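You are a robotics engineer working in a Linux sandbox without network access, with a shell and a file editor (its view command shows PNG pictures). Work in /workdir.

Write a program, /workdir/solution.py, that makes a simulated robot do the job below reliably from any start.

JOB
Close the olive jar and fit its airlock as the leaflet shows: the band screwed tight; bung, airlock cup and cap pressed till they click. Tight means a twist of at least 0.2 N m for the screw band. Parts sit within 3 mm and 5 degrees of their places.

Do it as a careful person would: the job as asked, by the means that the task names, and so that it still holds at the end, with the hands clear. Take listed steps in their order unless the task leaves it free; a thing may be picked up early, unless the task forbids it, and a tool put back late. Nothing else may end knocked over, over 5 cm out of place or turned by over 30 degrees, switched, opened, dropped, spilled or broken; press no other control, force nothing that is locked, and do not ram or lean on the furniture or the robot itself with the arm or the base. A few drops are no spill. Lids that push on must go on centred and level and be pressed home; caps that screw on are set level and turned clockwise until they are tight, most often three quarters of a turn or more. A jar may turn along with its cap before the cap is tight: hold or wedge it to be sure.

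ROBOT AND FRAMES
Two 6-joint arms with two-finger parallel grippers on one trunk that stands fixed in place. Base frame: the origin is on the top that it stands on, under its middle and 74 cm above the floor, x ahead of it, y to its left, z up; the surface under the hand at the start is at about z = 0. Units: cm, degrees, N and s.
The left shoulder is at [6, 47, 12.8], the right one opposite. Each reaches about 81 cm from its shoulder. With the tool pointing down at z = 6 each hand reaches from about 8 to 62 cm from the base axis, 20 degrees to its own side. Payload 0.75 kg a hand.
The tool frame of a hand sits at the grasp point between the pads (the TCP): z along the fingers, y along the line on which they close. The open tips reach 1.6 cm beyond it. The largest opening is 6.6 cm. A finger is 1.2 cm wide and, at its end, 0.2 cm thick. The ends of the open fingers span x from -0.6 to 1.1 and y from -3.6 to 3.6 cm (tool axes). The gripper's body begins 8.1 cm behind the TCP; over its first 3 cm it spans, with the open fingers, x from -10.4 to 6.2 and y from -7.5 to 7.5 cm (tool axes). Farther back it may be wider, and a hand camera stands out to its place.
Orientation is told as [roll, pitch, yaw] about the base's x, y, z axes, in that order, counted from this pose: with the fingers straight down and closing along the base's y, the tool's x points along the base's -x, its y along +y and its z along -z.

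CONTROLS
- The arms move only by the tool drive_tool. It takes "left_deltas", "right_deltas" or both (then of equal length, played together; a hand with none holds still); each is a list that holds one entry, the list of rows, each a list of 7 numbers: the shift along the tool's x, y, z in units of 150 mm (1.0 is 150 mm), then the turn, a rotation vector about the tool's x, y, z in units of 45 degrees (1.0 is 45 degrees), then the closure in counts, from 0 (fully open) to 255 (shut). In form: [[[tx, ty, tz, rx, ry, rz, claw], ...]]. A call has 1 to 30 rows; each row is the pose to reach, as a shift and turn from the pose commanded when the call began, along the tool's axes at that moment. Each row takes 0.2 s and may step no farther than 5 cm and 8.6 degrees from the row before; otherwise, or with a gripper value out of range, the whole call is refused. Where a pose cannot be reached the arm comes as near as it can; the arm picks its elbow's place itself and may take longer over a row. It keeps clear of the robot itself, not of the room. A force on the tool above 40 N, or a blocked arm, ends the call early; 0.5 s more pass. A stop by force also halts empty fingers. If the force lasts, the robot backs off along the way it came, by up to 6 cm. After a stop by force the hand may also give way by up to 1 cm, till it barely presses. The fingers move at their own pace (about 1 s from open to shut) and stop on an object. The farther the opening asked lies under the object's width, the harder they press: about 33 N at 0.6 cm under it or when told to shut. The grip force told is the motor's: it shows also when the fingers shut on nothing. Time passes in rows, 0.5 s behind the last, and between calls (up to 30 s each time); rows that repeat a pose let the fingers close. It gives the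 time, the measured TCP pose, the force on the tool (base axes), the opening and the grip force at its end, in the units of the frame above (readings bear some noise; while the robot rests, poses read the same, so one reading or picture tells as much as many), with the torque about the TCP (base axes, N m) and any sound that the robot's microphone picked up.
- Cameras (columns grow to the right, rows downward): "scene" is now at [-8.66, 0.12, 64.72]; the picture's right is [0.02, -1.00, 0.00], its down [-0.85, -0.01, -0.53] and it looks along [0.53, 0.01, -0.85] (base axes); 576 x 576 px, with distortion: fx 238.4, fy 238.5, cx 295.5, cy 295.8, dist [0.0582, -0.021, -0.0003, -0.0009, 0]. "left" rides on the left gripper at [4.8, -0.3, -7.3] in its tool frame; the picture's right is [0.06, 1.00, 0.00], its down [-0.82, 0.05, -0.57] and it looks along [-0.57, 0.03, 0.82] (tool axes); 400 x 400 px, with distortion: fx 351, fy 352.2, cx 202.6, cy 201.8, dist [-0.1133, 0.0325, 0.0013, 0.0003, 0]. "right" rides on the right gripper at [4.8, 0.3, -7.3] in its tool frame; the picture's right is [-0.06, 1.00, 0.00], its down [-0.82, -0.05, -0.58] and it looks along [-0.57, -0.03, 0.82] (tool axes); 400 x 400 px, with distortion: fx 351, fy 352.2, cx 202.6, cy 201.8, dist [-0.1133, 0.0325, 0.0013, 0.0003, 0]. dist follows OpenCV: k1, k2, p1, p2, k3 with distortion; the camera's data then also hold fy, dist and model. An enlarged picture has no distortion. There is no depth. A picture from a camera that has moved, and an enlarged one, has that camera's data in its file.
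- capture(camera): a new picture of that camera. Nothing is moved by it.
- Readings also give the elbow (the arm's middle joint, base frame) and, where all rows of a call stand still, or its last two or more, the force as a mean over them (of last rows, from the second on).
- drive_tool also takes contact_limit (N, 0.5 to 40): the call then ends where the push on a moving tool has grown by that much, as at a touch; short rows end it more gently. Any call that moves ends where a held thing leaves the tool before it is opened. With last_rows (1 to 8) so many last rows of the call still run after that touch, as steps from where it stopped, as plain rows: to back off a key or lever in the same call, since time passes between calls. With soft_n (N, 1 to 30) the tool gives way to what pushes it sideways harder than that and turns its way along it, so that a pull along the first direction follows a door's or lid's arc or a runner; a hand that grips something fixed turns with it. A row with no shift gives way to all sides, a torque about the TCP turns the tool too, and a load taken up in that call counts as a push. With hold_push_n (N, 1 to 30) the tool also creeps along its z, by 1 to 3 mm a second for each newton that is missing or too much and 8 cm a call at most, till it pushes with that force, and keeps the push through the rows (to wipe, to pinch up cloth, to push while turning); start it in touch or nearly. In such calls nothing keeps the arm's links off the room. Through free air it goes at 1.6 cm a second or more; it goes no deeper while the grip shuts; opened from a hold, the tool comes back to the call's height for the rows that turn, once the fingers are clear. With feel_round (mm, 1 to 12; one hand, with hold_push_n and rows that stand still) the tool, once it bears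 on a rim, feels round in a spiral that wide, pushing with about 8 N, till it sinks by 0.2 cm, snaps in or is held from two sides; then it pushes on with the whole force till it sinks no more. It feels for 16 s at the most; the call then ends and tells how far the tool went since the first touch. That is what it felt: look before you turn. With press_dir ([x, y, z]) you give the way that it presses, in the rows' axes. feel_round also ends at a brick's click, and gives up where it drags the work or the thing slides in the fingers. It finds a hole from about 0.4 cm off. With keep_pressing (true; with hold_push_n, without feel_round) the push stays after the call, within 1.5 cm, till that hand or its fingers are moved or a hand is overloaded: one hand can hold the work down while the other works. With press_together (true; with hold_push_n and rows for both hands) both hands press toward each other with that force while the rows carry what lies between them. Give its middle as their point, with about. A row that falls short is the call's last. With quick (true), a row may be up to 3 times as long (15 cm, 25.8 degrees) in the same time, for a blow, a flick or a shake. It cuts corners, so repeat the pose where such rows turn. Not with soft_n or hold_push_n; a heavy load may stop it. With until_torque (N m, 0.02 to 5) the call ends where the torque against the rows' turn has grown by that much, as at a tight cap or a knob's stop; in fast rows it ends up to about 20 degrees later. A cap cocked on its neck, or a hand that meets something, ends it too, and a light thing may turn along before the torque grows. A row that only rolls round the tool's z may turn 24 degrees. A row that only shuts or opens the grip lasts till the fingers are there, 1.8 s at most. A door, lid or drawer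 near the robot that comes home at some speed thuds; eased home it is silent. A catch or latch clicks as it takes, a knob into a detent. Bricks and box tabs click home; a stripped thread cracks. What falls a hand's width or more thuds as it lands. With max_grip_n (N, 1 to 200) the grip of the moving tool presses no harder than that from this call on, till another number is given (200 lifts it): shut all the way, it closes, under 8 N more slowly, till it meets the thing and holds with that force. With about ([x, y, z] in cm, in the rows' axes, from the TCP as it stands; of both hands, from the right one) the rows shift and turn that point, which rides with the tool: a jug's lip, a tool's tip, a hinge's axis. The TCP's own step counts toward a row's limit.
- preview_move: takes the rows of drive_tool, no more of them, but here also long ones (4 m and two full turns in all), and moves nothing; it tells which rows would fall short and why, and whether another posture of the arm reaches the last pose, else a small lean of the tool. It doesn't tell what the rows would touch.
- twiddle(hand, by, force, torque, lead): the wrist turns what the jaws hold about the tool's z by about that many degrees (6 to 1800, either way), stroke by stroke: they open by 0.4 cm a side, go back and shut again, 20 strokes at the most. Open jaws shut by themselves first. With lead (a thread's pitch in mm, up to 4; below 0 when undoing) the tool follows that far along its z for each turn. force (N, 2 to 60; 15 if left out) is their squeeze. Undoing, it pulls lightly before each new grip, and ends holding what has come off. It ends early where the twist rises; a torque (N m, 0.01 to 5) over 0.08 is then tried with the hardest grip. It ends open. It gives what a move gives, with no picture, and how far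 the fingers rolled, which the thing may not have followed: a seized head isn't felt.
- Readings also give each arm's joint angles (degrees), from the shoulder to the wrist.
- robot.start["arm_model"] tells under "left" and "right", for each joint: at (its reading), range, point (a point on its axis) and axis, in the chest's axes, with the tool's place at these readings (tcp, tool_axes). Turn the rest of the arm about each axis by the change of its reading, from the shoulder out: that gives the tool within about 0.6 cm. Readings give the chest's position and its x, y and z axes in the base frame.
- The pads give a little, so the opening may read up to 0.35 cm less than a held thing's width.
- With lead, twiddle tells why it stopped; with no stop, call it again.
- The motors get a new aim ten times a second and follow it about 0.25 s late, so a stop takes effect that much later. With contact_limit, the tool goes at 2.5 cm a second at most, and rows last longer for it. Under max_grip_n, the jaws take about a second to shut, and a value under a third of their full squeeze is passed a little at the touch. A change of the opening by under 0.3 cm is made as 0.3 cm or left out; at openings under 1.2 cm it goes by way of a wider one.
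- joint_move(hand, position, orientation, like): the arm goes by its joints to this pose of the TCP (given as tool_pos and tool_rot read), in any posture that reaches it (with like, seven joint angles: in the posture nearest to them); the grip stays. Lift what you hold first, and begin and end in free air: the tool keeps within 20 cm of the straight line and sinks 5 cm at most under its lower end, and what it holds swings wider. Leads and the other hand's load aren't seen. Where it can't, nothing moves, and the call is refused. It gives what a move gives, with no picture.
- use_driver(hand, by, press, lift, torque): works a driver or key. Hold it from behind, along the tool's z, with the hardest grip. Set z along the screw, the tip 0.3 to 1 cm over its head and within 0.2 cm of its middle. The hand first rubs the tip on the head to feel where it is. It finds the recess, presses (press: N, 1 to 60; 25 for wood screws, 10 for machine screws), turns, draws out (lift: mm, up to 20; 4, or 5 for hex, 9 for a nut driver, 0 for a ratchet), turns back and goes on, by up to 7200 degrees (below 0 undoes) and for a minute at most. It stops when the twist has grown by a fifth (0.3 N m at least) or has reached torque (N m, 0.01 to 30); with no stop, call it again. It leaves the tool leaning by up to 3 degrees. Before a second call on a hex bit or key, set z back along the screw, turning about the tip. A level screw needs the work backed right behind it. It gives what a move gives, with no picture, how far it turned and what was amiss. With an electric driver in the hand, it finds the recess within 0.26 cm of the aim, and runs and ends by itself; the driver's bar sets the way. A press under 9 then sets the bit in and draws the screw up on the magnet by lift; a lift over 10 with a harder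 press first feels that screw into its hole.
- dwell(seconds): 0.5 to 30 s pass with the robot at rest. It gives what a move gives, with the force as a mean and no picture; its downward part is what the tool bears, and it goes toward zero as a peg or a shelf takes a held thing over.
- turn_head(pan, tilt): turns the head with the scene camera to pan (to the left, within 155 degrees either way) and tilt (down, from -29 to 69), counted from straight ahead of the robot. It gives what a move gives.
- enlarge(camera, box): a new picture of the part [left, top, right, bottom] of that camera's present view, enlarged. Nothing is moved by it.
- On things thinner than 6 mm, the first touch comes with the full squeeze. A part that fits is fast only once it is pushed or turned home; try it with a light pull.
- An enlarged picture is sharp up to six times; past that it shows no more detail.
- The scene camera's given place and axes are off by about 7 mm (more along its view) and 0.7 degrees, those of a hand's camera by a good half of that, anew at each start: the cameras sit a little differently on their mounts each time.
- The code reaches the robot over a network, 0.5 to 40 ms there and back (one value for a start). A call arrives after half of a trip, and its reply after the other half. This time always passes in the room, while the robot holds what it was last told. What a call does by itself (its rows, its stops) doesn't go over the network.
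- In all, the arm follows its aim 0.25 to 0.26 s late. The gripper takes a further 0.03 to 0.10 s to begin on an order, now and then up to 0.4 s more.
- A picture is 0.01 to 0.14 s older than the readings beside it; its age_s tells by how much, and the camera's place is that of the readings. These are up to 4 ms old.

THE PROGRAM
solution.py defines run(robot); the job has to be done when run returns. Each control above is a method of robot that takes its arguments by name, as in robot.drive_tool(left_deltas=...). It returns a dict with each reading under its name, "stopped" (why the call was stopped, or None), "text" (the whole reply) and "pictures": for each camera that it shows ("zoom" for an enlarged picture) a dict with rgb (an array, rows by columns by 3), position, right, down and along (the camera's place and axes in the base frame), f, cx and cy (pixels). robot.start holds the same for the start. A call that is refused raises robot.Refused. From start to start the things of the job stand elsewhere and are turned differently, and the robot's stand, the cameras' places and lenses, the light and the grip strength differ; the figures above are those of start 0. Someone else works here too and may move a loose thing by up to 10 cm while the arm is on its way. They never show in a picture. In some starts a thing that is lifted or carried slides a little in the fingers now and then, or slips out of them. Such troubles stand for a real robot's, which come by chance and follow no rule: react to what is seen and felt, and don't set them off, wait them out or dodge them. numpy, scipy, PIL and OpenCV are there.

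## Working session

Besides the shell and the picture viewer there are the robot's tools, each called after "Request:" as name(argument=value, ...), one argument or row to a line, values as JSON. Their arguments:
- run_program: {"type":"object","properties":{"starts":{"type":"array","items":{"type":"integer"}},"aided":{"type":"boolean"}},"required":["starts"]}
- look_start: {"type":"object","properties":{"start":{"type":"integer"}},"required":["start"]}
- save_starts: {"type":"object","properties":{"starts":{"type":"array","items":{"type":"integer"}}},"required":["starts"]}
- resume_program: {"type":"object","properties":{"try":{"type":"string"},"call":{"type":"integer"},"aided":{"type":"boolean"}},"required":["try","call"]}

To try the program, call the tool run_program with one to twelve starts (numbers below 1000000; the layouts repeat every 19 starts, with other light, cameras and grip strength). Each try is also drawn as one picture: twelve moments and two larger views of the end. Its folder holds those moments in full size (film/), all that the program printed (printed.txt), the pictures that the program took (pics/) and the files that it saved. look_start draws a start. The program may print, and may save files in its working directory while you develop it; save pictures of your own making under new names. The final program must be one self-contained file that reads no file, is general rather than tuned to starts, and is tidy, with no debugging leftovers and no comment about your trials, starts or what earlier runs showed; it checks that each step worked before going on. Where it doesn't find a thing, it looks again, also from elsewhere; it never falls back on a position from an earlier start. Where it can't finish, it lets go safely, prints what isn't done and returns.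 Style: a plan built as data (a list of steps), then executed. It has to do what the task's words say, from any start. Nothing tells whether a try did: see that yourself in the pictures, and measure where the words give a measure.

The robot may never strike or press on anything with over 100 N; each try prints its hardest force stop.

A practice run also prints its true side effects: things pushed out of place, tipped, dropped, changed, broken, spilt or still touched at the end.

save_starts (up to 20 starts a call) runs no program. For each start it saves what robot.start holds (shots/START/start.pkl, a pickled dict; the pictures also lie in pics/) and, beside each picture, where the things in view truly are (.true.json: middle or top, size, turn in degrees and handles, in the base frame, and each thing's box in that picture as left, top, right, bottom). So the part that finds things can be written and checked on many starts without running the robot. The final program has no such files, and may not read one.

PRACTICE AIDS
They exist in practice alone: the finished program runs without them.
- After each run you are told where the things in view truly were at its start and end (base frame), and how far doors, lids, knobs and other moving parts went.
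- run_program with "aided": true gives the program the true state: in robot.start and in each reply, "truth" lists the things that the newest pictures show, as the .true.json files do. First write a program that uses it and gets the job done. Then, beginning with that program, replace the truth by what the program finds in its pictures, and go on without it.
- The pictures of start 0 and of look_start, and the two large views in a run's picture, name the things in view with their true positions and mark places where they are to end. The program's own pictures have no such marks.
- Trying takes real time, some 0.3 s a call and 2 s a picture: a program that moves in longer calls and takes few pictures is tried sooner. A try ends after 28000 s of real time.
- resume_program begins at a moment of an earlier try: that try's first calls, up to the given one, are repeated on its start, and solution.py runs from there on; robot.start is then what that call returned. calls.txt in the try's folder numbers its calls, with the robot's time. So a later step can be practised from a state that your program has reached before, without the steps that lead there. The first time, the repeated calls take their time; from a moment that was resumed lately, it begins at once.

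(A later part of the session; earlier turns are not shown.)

```bash
cd /workdir; cat dev/dbg.py; cat dev/fin.sh dev/mk.sh dev/full.py; ls runs | tail -20
```

```text
import pickle, sys, time, traceback
np.set_printoptions(precision=2, suppress=True, linewidth=160)
LOG=open('log.txt','w'); SAVED=[]; CTX={'tag':'','link':None,'n':0}
def pr(*a): print(f"[{CTX['n']} {CTX['link'].state['t'] if CTX['link'] else 0:.0f}]",*a,file=LOG,flush=True)
KEY={'olive jar':'jar','stoneware weight':'weight','rubber seal':'seal','lid with a hole':'lid','airlock float':'float','screw band':'band','rubber bung':'bung','airlock cup':'cup','airlock cap':'cap','airlock holder':'holder','leaflet':'leaflet'}
def plain(v): return dict(vars(v)) if hasattr(v,'pos') else [plain(x) for x in v] if isinstance(v,(list,tuple)) and v and hasattr(v[0],'pos') else v
def keep(tag,view,**kw): SAVED.append(dict(tag=tag,n=CTX['n'],view=dict(vars(view)),**{k:plain(v) for k,v in kw.items()}))
def dump(): pickle.dump(SAVED,open('saved.pkl','wb'))
def show(h,tag=''):
    s=h.link.state
    pr(tag,'p',h.pos,'F',h.reading('contact_force'),s.get(h.side+'_mean force'),'M',h.reading('moment'),'w',h.opening,h.reading('grasp_force'))
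_fit=fit
def fit(view,model,reach,depth,lean,others=()):
    out=_fit(view,model,reach,depth,lean,others); name='+'.join(n for n,_ in model.parts) if hasattr(model,'parts') else 'fingers'
    keep(name,view,guess=model,body=out,others=list(others),args=(reach,depth,lean))
    pr(f'  fit#{len(SAVED)-1}',name,'moved',out.middle-model.middle,'turn',swing(model.axis,out.axis) if hasattr(model,'parts') else '','at',out.pos,f'sup {out.support:.2f}', f'fill {fill(view,out,others):.2f}' if hasattr(model,'parts') else '', f'rel {others[0].pos-out.at(others[0].pos[2]-out.pos[2])}' if others else '')
    return out
_call=Link.call
def call(self,name,**a):
    CTX['link']=self; CTX['n']+=1
    r=_call(self,name,**a)
    if r.get('stopped'): pr('STOP',r['stopped'])
    if name not in('capture','enlarge'):
        lines=[l for l in r['text'].split('\n') if not l.startswith(('left_','right_','t:','chest','head','stopped in')) and l.strip() and 'joints allow' not in l]
        if lines: pr('TEXT',' | '.join(lines)[:400])
    if 'truth' in r and name in('capture','enlarge'):
        T={KEY[t['name']]:t for t in r['truth']}; CTX.setdefault('T',{}).update(T); J=CTX['T'].get('jar')
        if J:
            near=[f"{k} {np.array(t['centre'])-flat(J['centre'])} tilt {t['tilt']}"+(f" yaw {t['yaw']}" if k=='band' else '') for k,t in T.items() if t['centre'][2]>10 and k!='leaflet']
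            if 'jar' in T and T['jar']['centre']+[T['jar']['yaw'],T['jar']['tilt']]!=CTX.get('J'): CTX['J']=T['jar']['centre']+[T['jar']['yaw'],T['jar']['tilt']]; near.append(f"JAR {CTX['J']}")
            near=[x for x in near if x not in CTX.get('near',[])]; CTX['near']=CTX.get('near',[])[-12:]+near
            if near: pr('   TRUE','; '.join(near))
    return r
Link.call=call
def traced(cls,*names):
    for n in names:
        def wrap_(f,n=n):
            def g(self,*a,**k):
                pr(n,*[x.side if isinstance(x,Hand) else x.name if isinstance(x,Part) else x for x in a if isinstance(x,(str,int,float,Hand,Part))])
                return f(self,*a,**k)
            return g
        if hasattr(cls,n): setattr(cls,n,wrap_(getattr(cls,n)))
traced(Job,'take','align','relay','put','screw','press','in_place','start_afresh','centre','flatten','click','set_down','approach','come_over')
_gauge=Job.gauge
def gauge(self,h,n):
    x,m,b=_gauge(self,h,n); pr('GAUGE',n.name,'held' if h.load else 'free',m,f'slant {b:.1f} sup {x.support:.2f} w {h.opening}'); return x,m,b
Job.gauge=gauge
_bear=Hand.bear_down
def bear(self,depth,force=0.0):
    p=self.pos; r=_bear(self,depth,force); pr(f'bear {depth:.2f} {force} went',self.pos-p,'F',self.reading('contact_force')); return r
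Hand.bear_down=bear
_feel=Hand.feel
def feel(self,w):
    p=self.pos; _feel(self,w); pr(f'FEEL {w} went',self.pos-p)
Hand.feel=feel
_play=Hand.play
def play(self,poses,**o):
    r=_play(self,poses,**o)
    if 'until_torque' in o: show(self,f'STROKE q6 {self.joints[5]}')
    return r
Hand.play=play
_survey=Job.survey
def survey(self):
    _survey(self); pr('SURVEY',' '.join(f"{n}{b.middle[:2]}s{b.slant:.0f}:{b.support:.2f}" for n,b in self.room.things.items()),'fix',len(self.room.fixtures))
Job.survey=survey
_init=Trouble.__init__
def tinit(self,*a): Exception.__init__(self,*a); pr('TROUBLE',*a)
Trouble.__init__=tinit
_parts=Chart.parts; _jars=Chart.jars
def quiet(f):
    def g(self,*a):
        global fit
        loud=fit; fit=_fit
        if f is _parts: keep('chart',self.view)
        try: return f(self,*a)
        finally: fit=loud
    return g
Chart.parts=quiet(_parts); Chart.jars=quiet(_jars)

def from_truth(job,things):
    T={KEY[t['name']]:t for t in things}; cols=[]
    for n,t in T.items():
        c=np.array(t['centre'],float)
        if n=='leaflet':
            for a in np.arange(-21,21.1,3):
                for b in np.arange(-9,9.1,3): cols.append((*(c+a*heading(t['yaw'])+b*heading(t['yaw']+90))[:2],2,26.5*(1-abs(b)/9.65)))
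        elif n=='holder': cols+=[(c[0],c[1]+d,3.4,2.2) for d in(-1.5,1.5)]
        elif n=='cup' and t['tilt']>45: ax=heading(t['yaw']+CUPSIGN); job.room.things[n]=Body(((n,0.),),c-3.5*ax,ax)
        else: job.room.things[n]=Body(((n,0.),),flat(c))
    job.room.fixtures=np.array(cols)
CUPSIGN=-90
def resumed(robot):
    if 'arm_model' not in robot.start:
        robot.start['arm_model']={'left':{'point':[0,[6,47,0]]},'right':{'point':[0,[6,-47,0]]}}
    if len(robot.start.get('pictures',()))<3:
        robot.start['pictures']={s:robot.capture(camera=s)['pictures'][s] for s in('left','right','scene')}
    return robot
def midjob(robot,upto):
    job=Job(robot); names=list(PARTS); job.placed=names[:names.index(upto)]; job.clicks={n:-1 for n in job.placed}
    job.room.stack_top=max([16.5]+[PARTS[n].seat+SHAPES[n].height for n in job.placed])
    T={KEY[t['name']]:t for t in robot.capture(camera='scene')['truth']}
    for h in job.hands:
        if not h.parked: h.grip(6.6); h.shift(4*UP)
    job.room.things={'jar':Body((('jar',0.),),flat(T['jar']['centre']))}
    job.survey()
    for h in job.hands: h.grip(6.6); h.calibrate()
    return job
def experiment(f):
    def run(robot):
        try: f(resumed(robot))
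        except Exception: pr(traceback.format_exc()); print(traceback.format_exc()[-400:])
        finally: dump()
    return run
_nudge=Hand.nudge
def nudge(self,s):
    p=self.pos; n=CTX['n']; _nudge(self,s); pr('NUDGE',s,'went',self.pos-p,'calls',CTX['n']-n)
Hand.nudge=nudge
#!/bin/bash
# last true state of each part, clicks and screw strokes
for d in /workdir/runs/$1_*; do echo "== $(basename $d) snaps $(grep -c 'snap' $d/log.txt) strokes $(grep -c STROKE $d/log.txt) thuds $(grep -c thud $d/log.txt) crack $(grep -c crack $d/log.txt)"
grep TRUE $d/log.txt | sed 's/.*TRUE //' | tr ';' '\n' | sed 's/^ *//' | awk '{l[$1]=$0} END{for(k in l) if(k!="JAR") printf "%s | ", l[k]; print ""}' | tr -s ' '; done
#!/bin/bash
cd /workdir; cat src/[a-y]_*.py dev/dbg.py "${@/#/dev/}" > solution.py; python3 -m py_compile solution.py
_run=run
def run(robot):
    try: _run(robot)
    except Exception: pr(traceback.format_exc()); print(traceback.format_exc()[-300:])
    finally: dump()
043_start19
044_start19
045_start3
046_start2
047_start19
048_start19
049_start19
050_start19
051_start38
051_start39
051_start40
051_start41
051_start42
051_start43
051_start44
051_start45
051_start46
051_start47
051_start48
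051_start49
```

```bash
cd /workdir; grep -v 'fit#' runs/051_start45/log.txt | awk '/put band/{p=1} p' | cut -c1-230 | head -190
```

```text
[121 208] put band
[121 208] take left band
[134 228] approach left band
[136 233]    TRUE band [ 0.6 -1.4 25.1] tilt 6 yaw -27.0
[136 233] align left band
[139 238]    TRUE band [ 0.3  0.1 19.4] tilt 0 yaw -27.0
[142 245]    TRUE band [ 0.   0.1 18.2] tilt 0 yaw -26.0
[143 250] bear 1.48 0.0 went [-0.09 -0.03 -1.41] F [1.8, 0.1, 11.5]
[144 250]    TRUE band [ 0.   0.  16.8] tilt 0 yaw -26.0
[144 250] GAUGE band held [-0.07 -0.01  0.69] slant 0.4 sup 0.88 w 5.85
[147 254] in_place band
[147 254] come_over band
[149 257]    TRUE weight [ 0.   0.  14.4] tilt 0
[149 257] GAUGE band free [-0.09 -0.01  0.71] slant 1.3 sup 0.95 w 6.59
[149 257] screw band
[151 263] TROUBLE the left arm does not reach its goal
[151 263] start_afresh 5
[159 270] SURVEY jar[41.1   4.58]s0:0.72 bung[ 26.14 -26.  ]s0:0.99 float[ 39.45 -26.52]s0:0.99 cap[15.16 -1.89]s0:0.97 cup[ 13.52 -19.4 ]s90:0.86 fix 142
[159 270] put band
[159 270] in_place band
[159 270] come_over band
[164 287] GAUGE band free [ 0.   -0.01  0.01] slant 0.1 sup 0.93 w 6.59
[164 287] screw band
[175 306] bear 2.27 0.0 went [-0.09 -0.2  -2.34] F [1.0, -3.2, 4.0]
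[177 310] bear 0.00 10.0 went [ 0.01  0.07 -0.11] F [11.1, -8.9, 20.6]
[178 317] STROKE q6 -55.3 p [40.89  3.78 16.94] F [7.8, -3.4, 20.0] [-0.63, -0.52, 8.31] M [0.23, -0.01, 0.02] w 5.88 33.1
[185 329]    TRUE seal [ 0.   0.  16.3] tilt 0; band [ 0.   0.  16.8] tilt 0 yaw -67.0; JAR [40.8, 3.8, 8.3, -10.0, 0]
[186 331] bear 2.26 0.0 went [-0.14 -0.23 -2.54] F [-3.6, 6.5, -1.8]
[188 334] bear 0.00 10.0 went [-0.01  0.06 -0.1 ] F [5.6, 0.6, 14.6]
[189 341] STROKE q6 -55.4 p [40.88  3.81 16.83] F [10.3, -5.4, 17.3] [-0.5, -1.15, 8.25] M [0.32, -0.01, 0.03] w 5.7 30.7
[195 350]    TRUE band [ 0.   0.  16.7] tilt 0 yaw -108.0
[196 353] bear 2.70 0.0 went [-0.13 -0.32 -2.92] F [2.1, -4.1, 4.5]
[198 356] bear 0.00 10.0 went [ 0.01  0.09 -0.12] F [12.1, -8.2, 19.1]
[199 365] STROKE q6 -55.3 p [40.85  3.77 16.59] F [5.2, 1.1, 13.8] [-0.68, 0.12, 6.38] M [0.24, -0.28, 0.05] w 5.7 28.8
[209 383]    TRUE weight [ 0.1 -0.1 14.4] tilt 0; seal [ 0.1  0.  16.3] tilt 0; lid [ 0.1  0.  17.2] tilt 0; band [ 0.   0.  16.7] tilt 0 yaw -143.0; JAR [40.7, 3.8, 8.3, -9.0, 0]
[210 385] bear 2.59 0.0 went [-0.08 -0.09 -2.77] F [0.7, -3.5, 3.8]
[212 389] bear 0.00 10.0 went [ 0.02  0.04 -0.08] F [4.1, 2.6, 14.8]
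[213 396] STROKE q6 -56.0 p [40.88  3.99 16.58] F [0.1, 3.2, 11.0] [-3.52, 5.24, 1.17] M [0.06, -0.5, 0.11] w 5.74 28.8
[220 407]    TRUE weight [ 0.2 -0.1 14.4] tilt 0; lid [ 0.2  0.  17.2] tilt 0; band [ 0.   0.  16.6] tilt 0 yaw -172.0
[221 410] bear 2.36 0.0 went [-0.11 -0.17 -2.63] F [2.4, -3.8, 4.2]
[223 414] bear 0.00 10.0 went [ 0.04  0.07 -0.09] F [9.6, -7.6, 20.0]
[224 420] STROKE q6 -54.7 p [40.87  3.87 16.43] F [2.9, 2.5, 13.9] [-3.99, 5.91, 2.51] M [0.28, -0.13, 0.0] w 5.7 28.3
[231 431]    TRUE seal [ 0.1 -0.1 16.3] tilt 0; band [ 0.   0.  16.6] tilt 0 yaw 171.0
[232 434] bear 1.69 0.0 went [-0.12 -0.09 -1.29] F [2.4, -4.5, 3.2]
[234 437] bear 0.00 10.0 went [-0.02  0.06 -0.11] F [2.0, 4.5, 12.1]
[235 444] STROKE q6 -55.5 p [40.86  3.96 17.37] F [2.8, 1.9, 13.3] [-3.34, 3.81, 2.23] M [0.12, -0.15, 0.11] w 5.74 30.7
[244 460]    TRUE band [ 0.   0.  16.5] tilt 0 yaw 74.0; JAR [40.7, 3.8, 8.3, -10.0, 0]
[245 462] bear 2.12 0.0 went [-0.07 -0.02 -2.17] F [1.9, -3.8, 3.9]
[247 465] bear 0.00 10.0 went [ 0.02  0.05 -0.14] F [3.2, 2.9, 14.7]
[248 474] STROKE q6 -55.3 p [40.82  3.74 16.87] F [3.7, 0.1, 16.6] [-1.71, 1.28, 5.23] M [0.15, -0.52, 0.05] w 5.7 30.8
[255 486]    TRUE band [ 0.   0.  16.5] tilt 0 yaw 26.0
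[256 488] bear 2.20 0.0 went [-0.15 -0.26 -2.12] F [3.2, -5.1, 4.4]
[258 492] bear 0.00 10.0 went [-0.04  0.05 -0.12] F [6.9, -1.1, 14.6]
[259 499] STROKE q6 -55.2 p [40.84  3.91 16.77] F [3.7, 0.9, 13.0] [-4.77, 8.3, 0.79] M [0.22, -0.06, 0.09] w 5.74 28.9
[265 509]    TRUE band [ 0.   0.  16.4] tilt 0 yaw -53.0
[266 511] bear 2.37 0.0 went [-0.08 -0.19 -2.49] F [-1.2, 0.7, 1.5]
[268 515] bear 0.00 10.0 went [ 0.01  0.09 -0.1 ] F [10.5, -7.2, 19.1]
[269 522] STROKE q6 -54.7 p [40.81  3.72 16.62] F [2.0, 1.6, 12.6] [-1.62, 1.38, 4.01] M [0.2, -0.42, -0.02] w 5.88 33.2
[277 536]    TRUE band [ 0.   0.  16.3] tilt 0 yaw -107.0
[278 538] bear 2.38 0.0 went [-0.05 -0.19 -2.4 ] F [0.2, -0.7, 3.7]
[280 541] bear 0.00 10.0 went [-0.03  0.08 -0.14] F [9.0, -5.4, 20.2]
[281 549] STROKE q6 -55.8 p [40.82  3.76 16.66] F [-0.1, 3.1, 14.1] [-0.55, -1.39, 8.28] M [0.06, -0.74, 0.1] w 5.7 30.3
[284 553] TROUBLE the band does not get tight
[284 553] start_afresh 5
[289 560]    TRUE band [ 0.   0.  16.2] tilt 0 yaw 156.0
[290 560]    TRUE lid [ 0.1  0.  17.2] tilt 0
[292 560] SURVEY jar[41.42  4.21]s0:0.82 bung[ 26.14 -26.  ]s0:0.99 float[ 39.45 -26.52]s0:0.99 cap[15.16 -1.89]s0:0.97 cup[ 13.52 -19.4 ]s90:0.86 fix 142
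[292 560] put band
[292 560] in_place band
[292 560] come_over band
[297 575] GAUGE band free [-0.   -0.   -0.01] slant 0.4 sup 0.94 w 6.59
[297 575] screw band
[310 599] bear 2.12 0.0 went [-0.12 -0.14 -2.13] F [1.7, -4.2, 3.2]
[312 602] bear 0.00 10.0 went [ 0.02  0.06 -0.08] F [10.0, -5.6, 18.1]
[313 606] STOP stopped in row 7 (left hand): the torque grew by the amount asked; the commanded pose is now the measured one
[313 606] STROKE q6 33.6 p [40.66  3.75 16.49] F [5.9, -9.2, 10.3] [1.33, -3.07, 7.34] M [0.44, 0.26, -0.09] w 5.7 27.4
[316 609] put bung
[316 609] relay
[316 609] take right bung
[319 625]    TRUE band [ 0.   0.  16.2] tilt 0 yaw 148.0
[323 629]    TRUE weight [ 0.2 -0.1 14.4] tilt 0
[327 634] set_down right bung
[333 650] take left bung
[345 672] approach left bung
[347 679]    TRUE bung [-5.3  1.4 27.4] tilt 2
[347 679] align left bung
[350 688]    TRUE bung [ 0.1 -0.1 21.6] tilt 1
[352 694]    TRUE bung [ 0.   0.3 20.3] tilt 2
[356 702]    TRUE seal [ 0.1 -0.1 16.3] tilt 0; bung [ 0.2 -0.1 19.9] tilt 1
[357 705] bear 0.96 0.0 went [-0.02 -0.03 -0.69] F [0.6, 0.3, 4.1]
[358 705]    TRUE bung [ 0.1 -0.1 19.2] tilt 1
[358 705] GAUGE bung held [ 0.09 -0.11  0.76] slant 0.6 sup 1.00 w 2.48
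[361 710] in_place bung
[361 710] come_over bung
[363 712]    TRUE bung [ 0.1  0.  18.5] tilt 0
[363 712] GAUGE bung free [0.13 0.   0.09] slant 1.2 sup 0.97 w 3.48
[363 712] click bung
[363 712] come_over bung
[364 715] press left 1.7 8.0
[369 723] TEXT heard: snap
[369 723] bear 1.58 8.0 went [ 0.   -0.07 -1.3 ] F [5.0, -6.4, 16.2]
[372 728] put cup
[372 728] take right cup
[375 737]    TRUE bung [ 0.1  0.  18.4] tilt 0
[388 755] approach right cup
[390 760]    TRUE cup [-1.1 -9.9 25.7] tilt 1
[390 760] align right cup
[393 765]    TRUE cup [-0.5 -1.7 23.9] tilt 1
[395 771]    TRUE cup [ 0.2  0.  23.6] tilt 1
[396 773] bear 2.08 0.0 went [-0.05  0.03 -1.92] F [1.1, 1.3, 4.4]
[397 773]    TRUE lid [ 0.1  0.  17.2] tilt 0; cup [ 0.2  0.  21.6] tilt 1
[397 773] GAUGE cup held [-0.01 -0.08  0.24] slant 1.5 sup 0.80 w 3.51
[400 780] in_place cup
[400 780] come_over cup
[403 789]    TRUE band [ 0.   0.  16.2] tilt 0 yaw 148.0; cup [ 0.1 -0.1 21.5] tilt 0
[406 794]    TRUE weight [ 0.2 -0.1 14.4] tilt 0
[407 794] GAUGE cup free [ 0.24 -0.04 -0.02] slant 2.3 sup 0.95 w 1.7
[407 794] click cup
[407 794] come_over cup
[409 797]    TRUE seal [ 0.1 -0.1 16.3] tilt 0
[412 803] press left 3.15 8.0
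[419 816] TEXT heard: snap
[419 816] bear 1.97 8.0 went [-0.08  0.04 -1.53] F [5.7, -5.6, 16.8]
[422 821] put float
[422 821] relay
[422 821] take right float
[425 835]    TRUE cup [ 0.1  0.  21.4] tilt 0
[431 843] set_down right float
[437 860] take left float
[447 882] approach left float
[449 886]    TRUE float [-5.   0.9 32.5] tilt 4
[449 886] align left float
[452 890]    TRUE float [-0.2  0.1 28.5] tilt 1
[455 895]    TRUE float [ 0.1  0.  27. ] tilt 1
[456 898] bear 2.77 0.0 went [ 0.09 -0.24 -3.  ] F [-2.7, 3.4, -0.9]
[457 898]    TRUE float [ 0.1 -0.2 23.9] tilt 2; bung [ 0.1  0.  18.4] tilt 0
[457 898] GAUGE float held [-0.11 -0.01  1.92] slant 1.9 sup 0.99 w 2.15
[460 901] in_place float
[460 901] come_over float
[462 904]    TRUE float [ 0.3 -0.1 22.1] tilt 0
[462 904] GAUGE float free [ 0.09 -0.09  0.04] slant 0.3 sup 0.92 w 2.55
[462 904] centre float
[462 904] come_over float
[464 906] put cap
[464 906] take left cap
[466 912]    TRUE lid [ 0.1  0.  17.2] tilt 0
[474 922] approach left cap
[476 927]    TRUE cap [-5.   1.6 33.8] tilt 5
[476 927] align left cap
[480 934]    TRUE cap [ 0.3 -0.2 26.8] tilt 1
[484 941]    TRUE band [ 0.   0.  16.2] tilt 0 yaw 148.0; cap [ 0.1 -0.1 25.7] tilt 0
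[487 946]    TRUE cap [ 0.2 -0.1 25.7] tilt 1
[488 948] bear 1.21 3.0 went [ 0.07 -0.15 -0.76] F [2.5, -3.3, 14.0]
[489 948]    TRUE weight [ 0.2 -0.1 14.4] tilt 0; seal [ 0.1 -0.1 16.3] tilt 0; float [ 0.3 -0.2 22.1] tilt 0; cup [ 0.1 -0.1 21.4] tilt 0; cap [ 0.3 -0.2 25. ] tilt 15
[489 948] GAUGE cap held [-0.04  0.07  0.6 ] slant 15.7 sup 0.97 w 4.11
[491 951] align left cap
[494 956]    TRUE cup [ 0.1  0.  21.4] tilt 0; cap [ 0.3  0.  26.8] tilt 3
[499 965]    TRUE bung [ 0.1  0.  18.4] tilt 0; cap [ 0.2 -0.2 26. ] tilt 1
[500 968] bear 1.46 3.0 went [-0.01 -0.09 -1.51] F [4.5, -3.2, 8.3]
[501 968]    TRUE lid [ 0.1  0.  17.2] tilt 0; float [ 0.2 -0.1 22.1] tilt 0; cap [ 0.1 -0.2 25.1] tilt 16
[501 968] GAUGE cap held [-0.13 -0.15  0.31] slant 17.3 sup 0.77 w 4.18
[503 972] TROUBLE the cap does not go into its place
[503 972] start_afresh 12
[505 974] set_down left cap
[508 1013] STOP stopped in row 7 (left hand): the force on the tool changed by as much as was asked; the commanded pose now lies on the row's line, as far along as the tool got
[512 1019]    TRUE float [ 0.3 -0.1 22.1] tilt 0
[513 1019]    TRUE band [ 0.   0.  16.2] tilt 0 yaw 148.0
[514 1019]    TRUE weight [ 0.2 -0.1 14.4] tilt 0
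[515 1019]    TRUE seal [ 0.1 -0.1 16.3] tilt 0
[515 1019] SURVEY jar[41.2   4.63]s0:0.65 cap[24.93 16.84]s0:0.97 fix 142
[515 1019] put cap
[515 1019] take left cap
[525 1036] approach left cap
[527 1040]    TRUE cap [-5.2  0.6 33.7] tilt 4
[527 1040] align left cap
[530 1045]    TRUE cap [-0.4  0.2 26.5] tilt 4
[534 1052]    TRUE cap [ 0.1 -0.1 26.2] tilt 2
[535 1054] bear 1.43 3.0 went [ 0.03  0.   -1.71] F [-2.2, 5.5, 1.2]
[536 1054]    TRUE float [ 0.2 -0.2 22.1] tilt 0; cup [ 0.1  0.  21.4] tilt 0; cap [ 0.1  0.  24.8] tilt 3
[536 1054] GAUGE cap held [-0.04  0.07  0.48] slant 3.6 sup 0.98 w 4.14
[539 1058] in_place cap
[539 1058] come_over cap
[541 1060]    TRUE float [ 0.3 -0.2 22.1] tilt 0; cap [ 0.1 -0.1 24.7] tilt 0
[541 1060] GAUGE cap free [-0.07  0.07 -0.05] slant 1.6 sup 0.93 w 5.11
[541 1060] click cap
[541 1060] come_over cap
[542 1062] press left 2.5 8.0
[550 1077]    TRUE lid [ 0.1  0.  17.2] tilt 0; bung [ 0.1  0.  18.4] tilt 0
[551 1079] TEXT heard: snap
[551 1079] bear 1.76 8.0 went [ 0.03 -0.03 -1.44] F [9.4, -10.2, 20.5]
```

```bash
cd /workdir; awk '/put cup/{p=1} p' runs/051_start39/log.txt | cut -c1-210 | head -120
```

```text
[341 647] put cup
[341 647] take right cup
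[344 657]    TRUE bung [ 0.  -0.1 18.4] tilt 0
[344 657]   fit#154 cup moved [-1.24  2.83 -1.47] turn [-1.54 -0.56 -0.41] at [ 42.87 -35.6    0.44] sup 0.48 fill 0.92 
[344 657]   fit#155 cup moved [-0.12  0.34 -0.02] turn [ 0.82  0.29 -0.02] at [ 42.75 -35.26   0.36] sup 0.79 fill 0.98 
[344 657]   fit#156 cup moved [-0.12  0.34 -0.03] turn [ 7.27  2.6  -0.03] at [ 42.75 -35.26   0.37] sup 0.77 fill 0.98 
[344 657]   fit#157 cup moved [-0.12  0.34 -0.02] turn [-5.62 -2.01 -0.01] at [ 42.75 -35.26   0.35] sup 0.79 fill 0.98 
[344 657]   fit#158 cup moved [-0.73  2.05 -0.04] turn [-1.99 -0.71  0.04] at [ 39.77 -26.94   0.26] sup 0.81 fill 0.98 
[344 657]   fit#159 cup moved [-0.76  2.14  0.06] turn [-4.57 -1.63 -0.08] at [ 39.75 -26.85   0.63] sup 0.87 fill 0.98 
[344 657]   fit#160 cup moved [-0.74  2.05 -0.11] turn [-1.73 -0.55  0.7 ] at [ 39.73 -26.98  -0.21] sup 0.58 fill 0.98 
[346 657]   fit#162 cup moved [-0.02 -0.05 -0.73] turn [ 0.65  0.23 -0.08] at [ 42.69 -35.14   1.03] sup 0.96 fill 0.95 
[346 657] take right cup
[348 666]   fit#163 cup moved [-0.04  0.18 -0.77] turn [ 1.26  0.45 -0.4 ] at [ 42.69 -35.09   0.95] sup 0.84 fill 0.94 
[348 666]   fit#164 cup moved [ 0.  0. -0.] turn [ 0.  0. -0.] at [ 42.69 -35.09   0.95] sup 0.85 fill 0.94 
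[348 666]   fit#165 cup moved [ 0.01  0.01 -0.08] turn [ 2.33  0.79 -0.2 ] at [ 42.68 -35.08   1.15] sup 0.71 fill 0.95 
[348 666]   fit#166 cup moved [ 0. -0. -0.] turn [-6.58 -2.3  -0.01] at [ 42.69 -35.09   0.95] sup 0.86 fill 0.95 
[348 666]   fit#167 cup moved [-0.6   1.74 -0.09] turn [ 0.47  0.16 -0.08] at [ 39.78 -26.72   0.9 ] sup 0.66 fill 0.88 
[348 666]   fit#168 cup moved [-0.58  1.7  -0.12] turn [-3.85 -1.36  0.13] at [ 39.78 -26.77   1.01] sup 0.76 fill 0.89 
[348 666]   fit#169 cup moved [-0.57  1.58 -0.7 ] turn [0.39 0.26 0.81] at [ 39.76 -26.93  -0.15] sup 0.58 fill 0.92 
[350 670]   fit#170 cup moved [ 0.01 -0.03  0.02] turn [-0.34 -0.12 -0.18] at [ 42.76 -35.32   1.15] sup 0.91 fill 0.95 
[352 673]   fit#171 cup moved [-0.02 -0.01 -0.02] turn [-0.1  -0.03  0.01] at [ 42.73 -35.31   1.12] sup 0.89 fill 0.95 
[356 678]   fit#172 cup moved [-0.07 -0.05  0.04] turn [-0.11 -0.05 -0.7 ] at [ 42.29 -35.69   4.83] sup 0.89 fill 0.97 
[356 678] approach right cup
[358 684]    TRUE cup [ -0.1 -11.7  26.6] tilt 1
[358 684]   fit#173 cup moved [ 0.    0.04 -0.01] turn [-0.12 -0.33 -0.  ] at [27.65 -5.66 23.94] sup 0.82 fill 1.00 
[358 684]   fit#174 bung moved [1.07 1.91 0.19] turn [ 0.29 -0.62  0.  ] at [28.17  6.27  0.79] sup 0.73 fill 0.71 rel [ -0.26 -11.82   0.  ]
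[360 687]    TRUE cup [-7.7 -7.4 26.9] tilt 1
[360 687]   fit#175 cup moved [ 0.03 -0.01  0.03] turn [ 0.18 -0.22 -0.  ] at [19.79 -1.25 24.11] sup 0.90 fill 1.00 
[360 687]   fit#176 bung moved [-0.3   0.01 -0.18] turn [-0.11  0.3   0.  ] at [27.49  6.11  0.54] sup 0.69 fill 0.70 rel [-7.82 -7.4   0.  ]
[360 687] align right cup
[363 693]    TRUE weight [-0.2  0.  14.4] tilt 0; cup [-0.8 -1.9 23.8] tilt 1
[363 693]   fit#177 cup moved [-0.04 -0.03 -0.01] turn [-0.37  0.2   0.  ] at [26.82  4.09 21.04] sup 0.76 fill 1.00 
[363 693]   fit#178 cup moved [-0.04 -0.03 -0.01] turn [-0.38  0.2   0.  ] at [26.82  4.09 21.04] sup 0.76 fill 1.00 
[363 693]   fit#179 cup moved [-0.36 -0.64 -0.16] turn [ 3.41 -2.63  0.26] at [26.49  3.26 20.95] sup 0.52 fill 0.96 
[363 693]   fit#180 cup moved [-0.03  0.13  0.04] turn [-9.7   3.23 -0.13] at [26.84  4.15 21.  ] sup 0.68 fill 0.98 
[363 693]   fit#181 cup moved [-0.01  0.28 -0.17] turn [ 0.62 -2.03  0.8 ] at [26.65  3.58 21.18] sup 0.47 fill 0.99 
[363 693]   fit#182 cup moved [-0.14  0.6   0.6 ] turn [-0.83  0.28 -0.02] at [27.1   5.62 21.74] sup 0.34 fill 0.98 
[363 693]   fit#183 cup moved [-0.07  0.07 -0.03] turn [-0.71 -0.48  0.6 ] at [26.35  2.91 21.71] sup 0.36 fill 0.99 
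[363 693]   fit#184 cup moved [-0.56 -0.56 -0.08] turn [0.98 1.15 1.21] at [26.77  5.01 21.35] sup 0.43 fill 0.89 
[363 693]   fit#185 bung moved [ 0.09 -0.2   0.13] turn [-0.   -0.35  0.  ] at [27.83  5.96  0.73] sup 0.67 fill 0.73 rel [-0.88 -1.88  0.  ]
[368 704]    TRUE lid [ 0.  -0.1 17.2] tilt 0; cup [ 0.   0.  23.5] tilt 1
[368 704]   fit#186 cup moved [-0.03 -0.04 -0.07] turn [ 0.92 -1.49 -0.  ] at [27.72  5.97 20.77] sup 0.59 fill 0.99 
[368 704]   fit#187 cup moved [-0.03 -0.04 -0.07] turn [ 0.96 -1.5  -0.  ] at [27.72  5.97 20.77] sup 0.59 fill 0.99 
[368 704]   fit#188 cup moved [-0.29 -0.62 -0.24] turn [ 3.12 -2.81  0.33] at [27.36  5.06 20.68] sup 0.58 fill 0.96 
[368 704]   fit#189 cup moved [0.09 0.31 0.08] turn [-8.31  2.46 -0.2 ] at [27.8   6.22 20.83] sup 0.70 fill 0.99 
[368 704]   fit#190 cup moved [ 0.22  0.54 -0.35] turn [ 0.58 -0.79  0.25] at [27.57  5.66 20.82] sup 0.40 fill 0.99 
[368 704]   fit#191 cup moved [-0.18  0.58  0.56] turn [0.   2.44 1.11] at [27.69  7.47 21.46] sup 0.39 fill 0.98 
[368 704]   fit#192 cup moved [-0.17 -0.23 -0.02] turn [-2.41 -0.64  1.26] at [27.06  4.35 21.61] sup 0.40 fill 0.99 
[368 704]   fit#193 cup moved [0.28 0.43 0.4 ] turn [0.01 1.96 1.53] at [28.35  7.78 21.54] sup 0.48 fill 0.98 
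[368 704]   fit#194 bung moved [ 0.01 -0.02  0.02] turn [-0.01  0.01 -0.  ] at [27.69  5.94  0.74] sup 0.98 fill 0.91 rel [0.1  0.28 0.  ]
[374 717]    TRUE seal [ 0.  -0.1 16.3] tilt 0; band [ 0.   0.  16.2] tilt 0 yaw 88.0; cup [ 0.1 -0.1 23.5] tilt 4
[374 717]   fit#195 cup moved [ 0.01 -0.03 -0.04] turn [-4.16  2.49 -0.  ] at [27.6   5.67 20.71] sup 0.74 fill 0.99 
[374 717]   fit#196 cup moved [ 0.01 -0.03 -0.04] turn [-4.22  2.52 -0.  ] at [27.6   5.67 20.71] sup 0.73 fill 0.99 
[374 717]   fit#197 cup moved [-0.04 -0.21 -0.01] turn [ 3.08  0.08 -0.28] at [27.51  5.48 20.79] sup 0.59 fill 0.99 
[374 717]   fit#198 cup moved [0.06 0.3  0.08] turn [-11.4    3.58  -0.23] at [27.78  6.03 20.75] sup 0.56 fill 0.99 
[374 717]   fit#199 cup moved [ 0.03  0.26 -0.23] turn [-2.87  0.08  0.49] at [27.43  5.17 20.88] sup 0.43 fill 0.99 
[374 717]   fit#200 cup moved [0.23 0.8  0.45] turn [ 0.24 -0.95 -0.38] at [28.4   7.68 21.36] sup 0.37 fill 1.00 
[374 717]   fit#201 cup moved [ 0.04  0.14 -0.04] turn [-0.62  0.17  0.06] at [27.26  4.78 21.35] sup 0.34 fill 1.00 
[374 717]   fit#202 cup moved [-0.2  -0.18  0.05] turn [0.73 0.59 0.69] at [28.04  7.17 21.22] sup 0.51 fill 0.95 
[374 717]   fit#203 bung moved [-0.07  0.07 -0.04] turn [ 0.01  0.01 -0.  ] at [27.63  6.02  0.7 ] sup 0.93 fill 0.87 rel [-0.03 -0.34  0.  ]
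[381 733]    TRUE cup [-0.1  0.  23.5] tilt 1
[381 733]   fit#204 cup moved [-0.05 -0.04 -0.03] turn [ 1.42 -1.63  0.  ] at [27.58  6.03 20.75] sup 0.61 fill 0.99 
[381 733]   fit#205 cup moved [-0.05 -0.04 -0.03] turn [ 1.51 -1.66  0.  ] at [27.58  6.04 20.75] sup 0.62 fill 0.99 
[381 733]   fit#206 cup moved [-0.31 -0.61 -0.2 ] turn [ 3.65 -3.01  0.33] at [27.22  5.13 20.66] sup 0.58 fill 0.96 
[381 733]   fit#207 cup moved [0.08 0.3  0.12] turn [-7.84  2.3  -0.2 ] at [27.67  6.29 20.81] sup 0.68 fill 0.99 
[381 733]   fit#208 cup moved [-0.09 -0.08 -0.06] turn [-1.57 -0.86  0.68] at [27.14  4.92 21.11] sup 0.39 fill 0.99 
[381 733]   fit#209 cup moved [-0.16  0.49  0.57] turn [0.17 2.49 1.15] at [27.59  7.45 21.43] sup 0.37 fill 0.98 
[381 733]   fit#210 cup moved [ 0.06  0.25 -0.04] turn [ 3.66 -2.38  0.69] at [27.2   5.12 21.3 ] sup 0.32 fill 1.00 
[381 733]   fit#211 cup moved [0.21 0.38 0.39] turn [1.02 1.34 1.36] at [28.2   7.85 21.52] sup 0.44 fill 0.98 
[381 733]   fit#212 bung moved [ 0.04 -0.08  0.03] turn [-0.    0.01  0.  ] at [27.67  5.94  0.73] sup 0.97 fill 0.93 rel [-0.1   0.09  0.  ]
[383 738]    TRUE cup [ 0.   0.  23.6] tilt 1
[383 738]   fit#213 cup moved [-0.01  0.05  0.  ] turn [-1.34  0.   -0.01] at [27.66  5.92 20.9 ] sup 0.61 fill 0.99 
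[383 738]   fit#214 cup moved [-0.01  0.05  0.  ] turn [-1.43  0.03 -0.01] at [27.66  5.91 20.9 ] sup 0.60 fill 1.00 
[383 738]   fit#215 cup moved [ 0.02 -0.13  0.01] turn [ 5.85 -0.75 -0.31] at [27.55  5.7  20.98] sup 0.61 fill 1.00 
[383 738]   fit#216 cup moved [0.11 0.34 0.14] turn [-9.32  3.65 -0.08] at [27.76  6.2  20.95] sup 0.69 fill 1.00 
[383 738]   fit#217 cup moved [ 0.09  0.33 -0.22] turn [ 0.1  -0.9   0.39] at [27.46  5.37 21.04] sup 0.44 fill 0.99 
[383 738]   fit#218 cup moved [-0.15  0.71  0.63] turn [-1.99  0.94  0.05] at [27.85  7.51 21.57] sup 0.30 fill 0.99 
[383 738]   fit#219 cup moved [-0.06  0.01  0.02] turn [ 5.58 -2.95  0.6 ] at [27.26  4.93 21.42] sup 0.41 fill 1.00 
[383 738]   fit#220 cup moved [-0.42 -0.57 -0.04] turn [0.35 0.13 0.21] at [27.81  6.82 21.21] sup 0.39 fill 0.91 
[383 738]   fit#221 bung moved [ 0.01  0.05 -0.03] turn [-0.    0.01  0.  ] at [27.68  5.98  0.7 ] sup 0.98 fill 0.91 rel [0.08 0.22 0.  ]
[388 749]    TRUE cup [ 0.1 -0.1 23.7] tilt 4
[388 749]   fit#222 cup moved [ 0.03 -0.04 -0.03] turn [-4.11  2.92  0.03] at [27.59  5.71 20.95] sup 0.75 fill 1.00 
[388 749]   fit#223 cup moved [ 0.03 -0.04 -0.03] turn [-4.15  2.95  0.03] at [27.59  5.71 20.95] sup 0.76 fill 1.00 
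[388 749]   fit#224 cup moved [-0.02 -0.22  0.01] turn [ 3.06  0.36 -0.36] at [27.51  5.51 21.03] sup 0.60 fill 0.99 
[388 749]   fit#225 cup moved [-0.4  -0.56  0.57] turn [-5.08 -0.38 -0.5 ] at [27.55  5.6  21.51] sup 0.57 fill 0.98 
[388 749]   fit#226 cup moved [ 0.06  0.28 -0.23] turn [-2.86  0.35  0.38] at [27.43  5.23 21.11] sup 0.45 fill 0.99 
[388 749]   fit#227 cup moved [0.28 0.86 0.42] turn [ 2.41 -3.4  -1.1 ] at [28.61  7.9  21.64] sup 0.40 fill 1.00 
[388 749]   fit#228 cup moved [-0.14 -0.16  0.07] turn [-0.1  -0.82  0.67] at [27.14  4.53 21.65] sup 0.37 fill 1.00 
[388 749]   fit#229 cup moved [-0.21 -0.22  0.05] turn [1.34 0.5  0.81] at [28.04  7.22 21.47] sup 0.42 fill 0.95 
[388 749]   fit#230 bung moved [-0.02  0.05 -0.03] turn [-0.01  0.01  0.  ] at [27.66  6.03  0.67] sup 0.97 fill 0.93 rel [-0.07 -0.32  0.  ]
[393 761]    TRUE cup [ 0.   0.1 23.8] tilt 1
[393 761]   fit#231 cup moved [-0.05 -0.07 -0.  ] turn [ 1.97 -2.09 -0.  ] at [27.73  6.15 21.05] sup 0.61 fill 0.99 
[393 761]   fit#232 cup moved [-0.05 -0.08 -0.  ] turn [ 2.17 -2.15 -0.  ] at [27.73  6.16 21.05] sup 0.60 fill 0.99 
[393 761]   fit#233 cup moved [-0.32 -0.69 -0.2 ] turn [ 2.82 -3.05  0.4 ] at [27.33  5.11 20.93] sup 0.51 fill 0.97 
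[393 761]   fit#234 cup moved [0.08 0.25 0.14] turn [-7.9   2.01 -0.27] at [27.81  6.36 21.1 ] sup 0.65 fill 0.99 
[393 761]   fit#235 cup moved [ 0.01 -0.15 -0.13] turn [ 1.37  0.32 -0.4 ] at [27.26  5.14 21.24] sup 0.43 fill 0.99 
[393 761]   fit#236 cup moved [-0.46 -0.97  0.82] turn [-8.78  2.35 -0.57] at [27.46  5.58 21.77] sup 0.58 fill 0.98 
[393 761]   fit#237 cup moved [0.06 0.14 0.  ] turn [ 4.8  -2.66  0.52] at [27.32  5.18 21.57] sup 0.31 fill 1.00 
[393 761]   fit#238 cup moved [0.18 0.29 0.37] turn [1.59 1.24 1.47] at [28.3   7.92 21.81] sup 0.49 fill 0.98 
[393 761]   fit#239 bung moved [ 0.03 -0.1   0.06] turn [ 0.  0. -0.] at [27.69  5.93  0.74] sup 0.97 fill 0.92 rel [0.03 0.22 0.  ]
[395 765]    TRUE bung [ 0.  -0.1 18.4] tilt 0; cup [ 0.   0.  23.3] tilt 2
[395 765]   fit#240 cup moved [-0.05  0.04  0.03] turn [-1.05 -0.05  0.  ] at [27.6   5.93 20.58] sup 0.58 fill 0.99 
[395 765]   fit#241 cup moved [-0.05  0.04  0.03] turn [-1.12 -0.04  0.  ] at [27.6   5.93 20.58] sup 0.58 fill 0.99 
[395 765]   fit#242 cup moved [ 0.   -0.12  0.03] turn [ 5.23 -0.4  -0.37] at [27.49  5.69 20.67] sup 0.59 fill 0.99 
[395 765]   fit#243 cup moved [0.1  0.36 0.19] turn [-9.2   3.44 -0.05] at [27.74  6.25 20.65] sup 0.60 fill 1.00 
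[395 765]   fit#244 cup moved [ 0.07  0.35 -0.2 ] turn [-1.13 -0.41  0.39] at [27.4   5.34 20.75] sup 0.43 fill 0.99 
[395 765]   fit#245 cup moved [0.08 0.56 0.63] turn [-3.39  0.41 -0.44] at [28.1   7.28 21.2 ] sup 0.33 fill 0.99 
[395 765]   fit#246 cup moved [-0.08  0.01  0.06] turn [ 3.27 -1.99  0.53] at [27.17  4.82 21.21] sup 0.37 fill 0.99 
[395 765]   fit#247 cup moved [-0.17 -0.19  0.19] turn [1.14 0.61 0.84] at [28.    7.26 21.11] sup 0.37 fill 0.95 
[395 765]   fit#248 bung moved [ 0.    0.05 -0.04] turn [-0.  0.  0.] at [27.7   5.98  0.7 ] sup 0.97 fill 0.87 rel [-0.09 -0.05  0.  ]
[396 770] bear 1.88 0.0 went [ 0.03  0.   -1.75] F [-0.9, -1.5, 6.3]
[397 770]    TRUE cup [ 0.   0.  21.6] tilt 3
[397 770]   fit#249 cup moved [0.1  0.03 0.02] turn [ 1.72 -0.96  0.03] at [27.81  6.06 18.85] sup 0.63 fill 0.98 rel [-0.49 -0.27 -0.01]
[397 770]   fit#250 cup moved [0.1  0.04 0.02] turn [ 2.01 -0.94  0.03] at [27.8   6.08 18.86] sup 0.63 fill 0.98 rel [-0.48 -0.38 -0.01]
[397 770]   fit#251 cup moved [-0.41 -0.93 -0.28] turn [-1.16  1.88 -0.34] at [26.94  4.47 18.72] sup 0.48 fill 0.90 rel [ 2.79  5.96 -0.67]
[397 770]   fit#252 cup moved [0.12 0.37 0.18] turn [-6.19  4.9   0.39] at [27.66  6.39 18.93] sup 0.55 fill 0.99 rel [-0.03 -1.92 -0.06]
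[397 770]   fit#253 cup moved [-0.33 -0.77  0.06] turn [ 3.65 -2.36  0.47] at [27.11  4.47 19.17] sup 0.37 fill 0.92 rel [ 2.77  8.3  -1.43]
[397 770]   fit#254 cup moved [0.09 0.45 0.46] turn [ 0.45 -2.   -0.77] at [28.25  7.33 19.39] sup 0.36 fill 0.97 rel [-4.42 -8.68 -1.94]
[397 770]   fit#255 cup moved [-0.11 -0.27  0.03] turn [-2.    0.02  0.6 ] at [27.06  4.29 19.7 ] sup 0.28 fill 0.93 rel [ 4.95 13.86 -5.06]
[397 770]   fit#256 cup moved [0.22 0.01 0.26] turn [0.63 0.28 0.41] at [28.41  7.38 19.4 ] sup 0.47 fill 0.94 rel [ -5.22 -12.42  -4.28]
```

```bash
cd /workdir; awk '/put float/{p=1} p' runs/051_start40/log.txt | cut -c1-210 | grep -v 'fit#.*cap' | head -70; grep -h TROUBLE runs/051_start44/log.txt | cut -c1-100
```

```text
[333 657] put float
[333 657] take right float
[335 663]    TRUE cup [-0.1  0.1 21.4] tilt 0
[335 663]   fit#181 float moved [-1.41  2.48  0.08] turn [ 1.59  0.16 -0.  ] at [ 28.74 -15.27   0.08] sup 0.99 fill 0.94 
[337 666]   fit#182 float moved [-0.27 -0.27  0.15] turn [-0.19  0.13  0.  ] at [ 28.49 -15.81   0.09] sup 0.99 fill 0.84 
[339 668]   fit#183 float moved [0.05 0.01 0.03] turn [ 0.01 -0.02 -0.  ] at [ 28.55 -15.78   0.12] sup 0.99 fill 0.90 
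[343 673]   fit#184 float moved [-0.06 -0.13  0.03] turn [-0.12  0.02  0.  ] at [ 28.15 -16.23   3.58] sup 1.00 fill 0.78 
[343 673] approach right float
[345 678]    TRUE float [ 0.7 -4.3 33.2] tilt 3
[345 678]   fit#185 float moved [-0.02  0.05 -0.  ] turn [ 0.11  0.32 -0.  ] at [29.55 -7.96 32.05] sup 0.99 fill 0.90 
[345 678]   fit#186 bung+cup moved [0.26 0.17 0.08] turn [ 1.41  0.57 -0.  ] at [28.6  -2.55  0.66] sup 0.97 fill 0.94 rel [ 0.63 -4.64  0.01]
[345 678] align right float
[348 683]    TRUE float [ 0.1  0.3 28.1] tilt 1
[348 683]   fit#187 float moved [-0.01  0.02 -0.04] turn [ 0.1   0.06 -0.  ] at [28.91 -3.32 26.95] sup 1.00 fill 0.91 
[348 683]   fit#188 bung+cup moved [-0.31 -0.08 -0.02] turn [ 0.03  0.42 -0.  ] at [28.5  -3.49  0.5 ] sup 0.98 fill 0.91 rel [0.22 0.18 0.  ]
[350 686]    TRUE float [-0.1  0.1 27. ] tilt 2
[350 686]   fit#189 float moved [-0.05 -0.08 -0.09] turn [-1.07  0.44  0.  ] at [28.7  -3.6  25.84] sup 0.99 fill 0.90 
[350 686]   fit#190 bung+cup moved [ 0.01 -0.    0.05] turn [ 0.   -0.03  0.  ] at [28.74 -3.51  0.55] sup 0.97 fill 0.92 rel [-0.03 -0.09  0.  ]
[355 695]    TRUE weight [-0.2  0.  14.4] tilt 0; float [-0.1  0.2 26.9] tilt 1
[355 695]   fit#191 float moved [ 0.02  0.02 -0.  ] turn [-0.09  0.08 -0.  ] at [28.72 -3.49 25.74] sup 0.99 fill 0.91 
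[355 695]   fit#192 bung+cup moved [-0.01 -0.01  0.03] turn [ 0.01 -0.02  0.  ] at [28.72 -3.51  0.58] sup 0.95 fill 0.91 rel [0.01 0.03 0.  ]
[356 698] bear 2.66 0.0 went [ 0.03  0.09 -2.83] F [1.3, 1.8, 3.7]
[357 698]    TRUE float [-0.1  0.2 24. ] tilt 2; bung [-0.1  0.1 18.4] tilt 0
[357 698]   fit#193 float moved [ 0.02 -0.02 -0.01] turn [-0.1   0.01  0.  ] at [28.72 -3.51 22.89] sup 1.00 fill 0.87 rel [ 0.29  0.55 -0.01]
[357 698]   fit#194 bung+cup moved [ 0.02 -0.01 -0.04] turn [-0.11 -0.05  0.  ] at [28.75 -3.57  0.55] sup 0.92 fill 0.96 rel [-0.01  0.01  0.  ]
[357 698] GAUGE float held [-0.01  0.02  1.99] slant 1.6 sup 1.00 w 2.14
[360 701] in_place float
[360 701] come_over float
[362 703]    TRUE seal [-0.1  0.1 16.3] tilt 0; float [-0.1  0.3 22.1] tilt 0
[362 703]   fit#195 float moved [0.04 0.13 0.03] turn [ 0.13 -0.09  0.  ] at [28.76 -3.38 20.96] sup 0.89 fill 0.92 rel [-0.08 -0.19 -0.  ]
[362 703]   fit#196 bung+cup moved [ 0.02  0.04 -0.03] turn [ 0.16 -0.22  0.  ] at [28.81 -3.42  0.55] sup 0.97 fill 0.92 rel [0.03 0.09 0.  ]
[362 703] GAUGE float free [0.03 0.09 0.06] slant 0.1 sup 0.89 w 2.55
[362 703] centre float
[362 703] come_over float
[364 706]    TRUE lid [-0.1  0.1 17.2] tilt 0
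[364 706]   fit#197 bung+cup moved [ 0.    0.06 -0.04] turn [ 0.2  -0.24  0.  ] at [28.8  -3.39  0.54] sup 0.98 fill 0.74 
[364 706]   fit#198 float moved [0.04 0.1  0.06] turn [-0.  0.  0.] at [28.75 -3.36 20.95] sup 0.90 fill 0.92 rel [-0.04 -0.1  -0.  ]
[364 706] put cap
[364 706] take right cap
[366 714]    TRUE band [ 0.   0.  16.2] tilt 0 yaw -52.0
[374 723] approach right cap
[376 728]    TRUE cap [ 1.8 -3.9 34.4] tilt 5
[376 728]   fit#204 bung+cup moved [ 0.19 -0.22 -0.12] turn [-1.25  0.62  0.  ] at [28.67 -4.19  0.47] sup 0.97 fill 0.57 rel [ 1.62 -4.12  0.01]
[376 728] align right cap
[379 733]    TRUE cap [ 0.4  0.3 27.2] tilt 0
[379 733]   fit#206 bung+cup moved [-0.29 -0.03 -0.09] turn [ 0.14 -0.46  0.  ] at [28.94 -3.39  0.45] sup 0.97 fill 0.68 rel [0.45 0.1  0.  ]
[385 744]    TRUE cup [-0.1  0.1 21.4] tilt 0; cap [ 0.   0.2 26.1] tilt 1
[385 744]   fit#208 bung+cup moved [ 0.03  0.01 -0.13] turn [-0.   -0.01 -0.  ] at [28.74 -3.45  0.32] sup 0.99 fill 0.95 rel [0.08 0.   0.  ]
[390 753]    TRUE cap [-0.1  0.1 25.9] tilt 0
[390 753]   fit#210 bung+cup moved [-0.01 -0.01  0.02] turn [ 0.    0.01 -0.  ] at [28.73 -3.46  0.34] sup 1.00 fill 0.95 rel [-0.01 -0.03  0.  ]
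[391 756] bear 1.46 3.0 went [ 0.03  0.03 -1.78] F [2.0, 4.1, 8.9]
[392 756]    TRUE cap [-0.1  0.1 24.7] tilt 0
[392 756]   fit#212 bung+cup moved [ 0.   -0.    0.08] turn [ 0.26 -0.18  0.  ] at [28.8  -3.37  0.42] sup 1.00 fill 0.95 rel [-0.02 -0.07  0.  ]
[392 756] GAUGE cap held [-0.03 -0.07  0.2 ] slant 0.7 sup 0.96 w 4.18
[395 759] in_place cap
[395 759] come_over cap
[397 762]    TRUE weight [-0.2  0.  14.4] tilt 0
[397 762]   fit#214 bung+cup moved [ 0.    0.01 -0.03] turn [-0.05  0.09  0.  ] at [28.7  -3.47  0.32] sup 0.89 fill 0.91 rel [-0.03 -0.06  0.  ]
[397 762] GAUGE cap free [-0.03 -0.06  0.28] slant 0.6 sup 0.98 w 5.13
[397 762] click cap
[397 762] come_over cap
[398 764] press right 2.5 8.0
[403 772] bear 1.55 8.0 went [-0.04  0.07 -1.35] F [4.8, 6.4, 21.4]
[404 773] TEXT heard: snap
[201 370] TROUBLE the bung is not where it was expected
[276 529] TROUBLE the cup is not where it was expected
[296 587] TROUBLE the cup is not where it was expected
[312 630] TROUBLE the cup is not where it was expected
[328 676] TROUBLE the cup is not where it was expected
[343 718] TROUBLE the cup is not where it was expected
[355 754] TROUBLE the cup is not where it was expected
[374 809] TROUBLE the cup is not where it was expected
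[386 837] TROUBLE the cup is not where it was expected
[397 869] TROUBLE the cup is not where it was expected
[408 903] TROUBLE the cup is not where it was expected
[419 936] TROUBLE the cup is not where it was expected
[430 970] TROUBLE the cup is not where it was expected
[441 1002] TROUBLE the cup is not where it was expected
```

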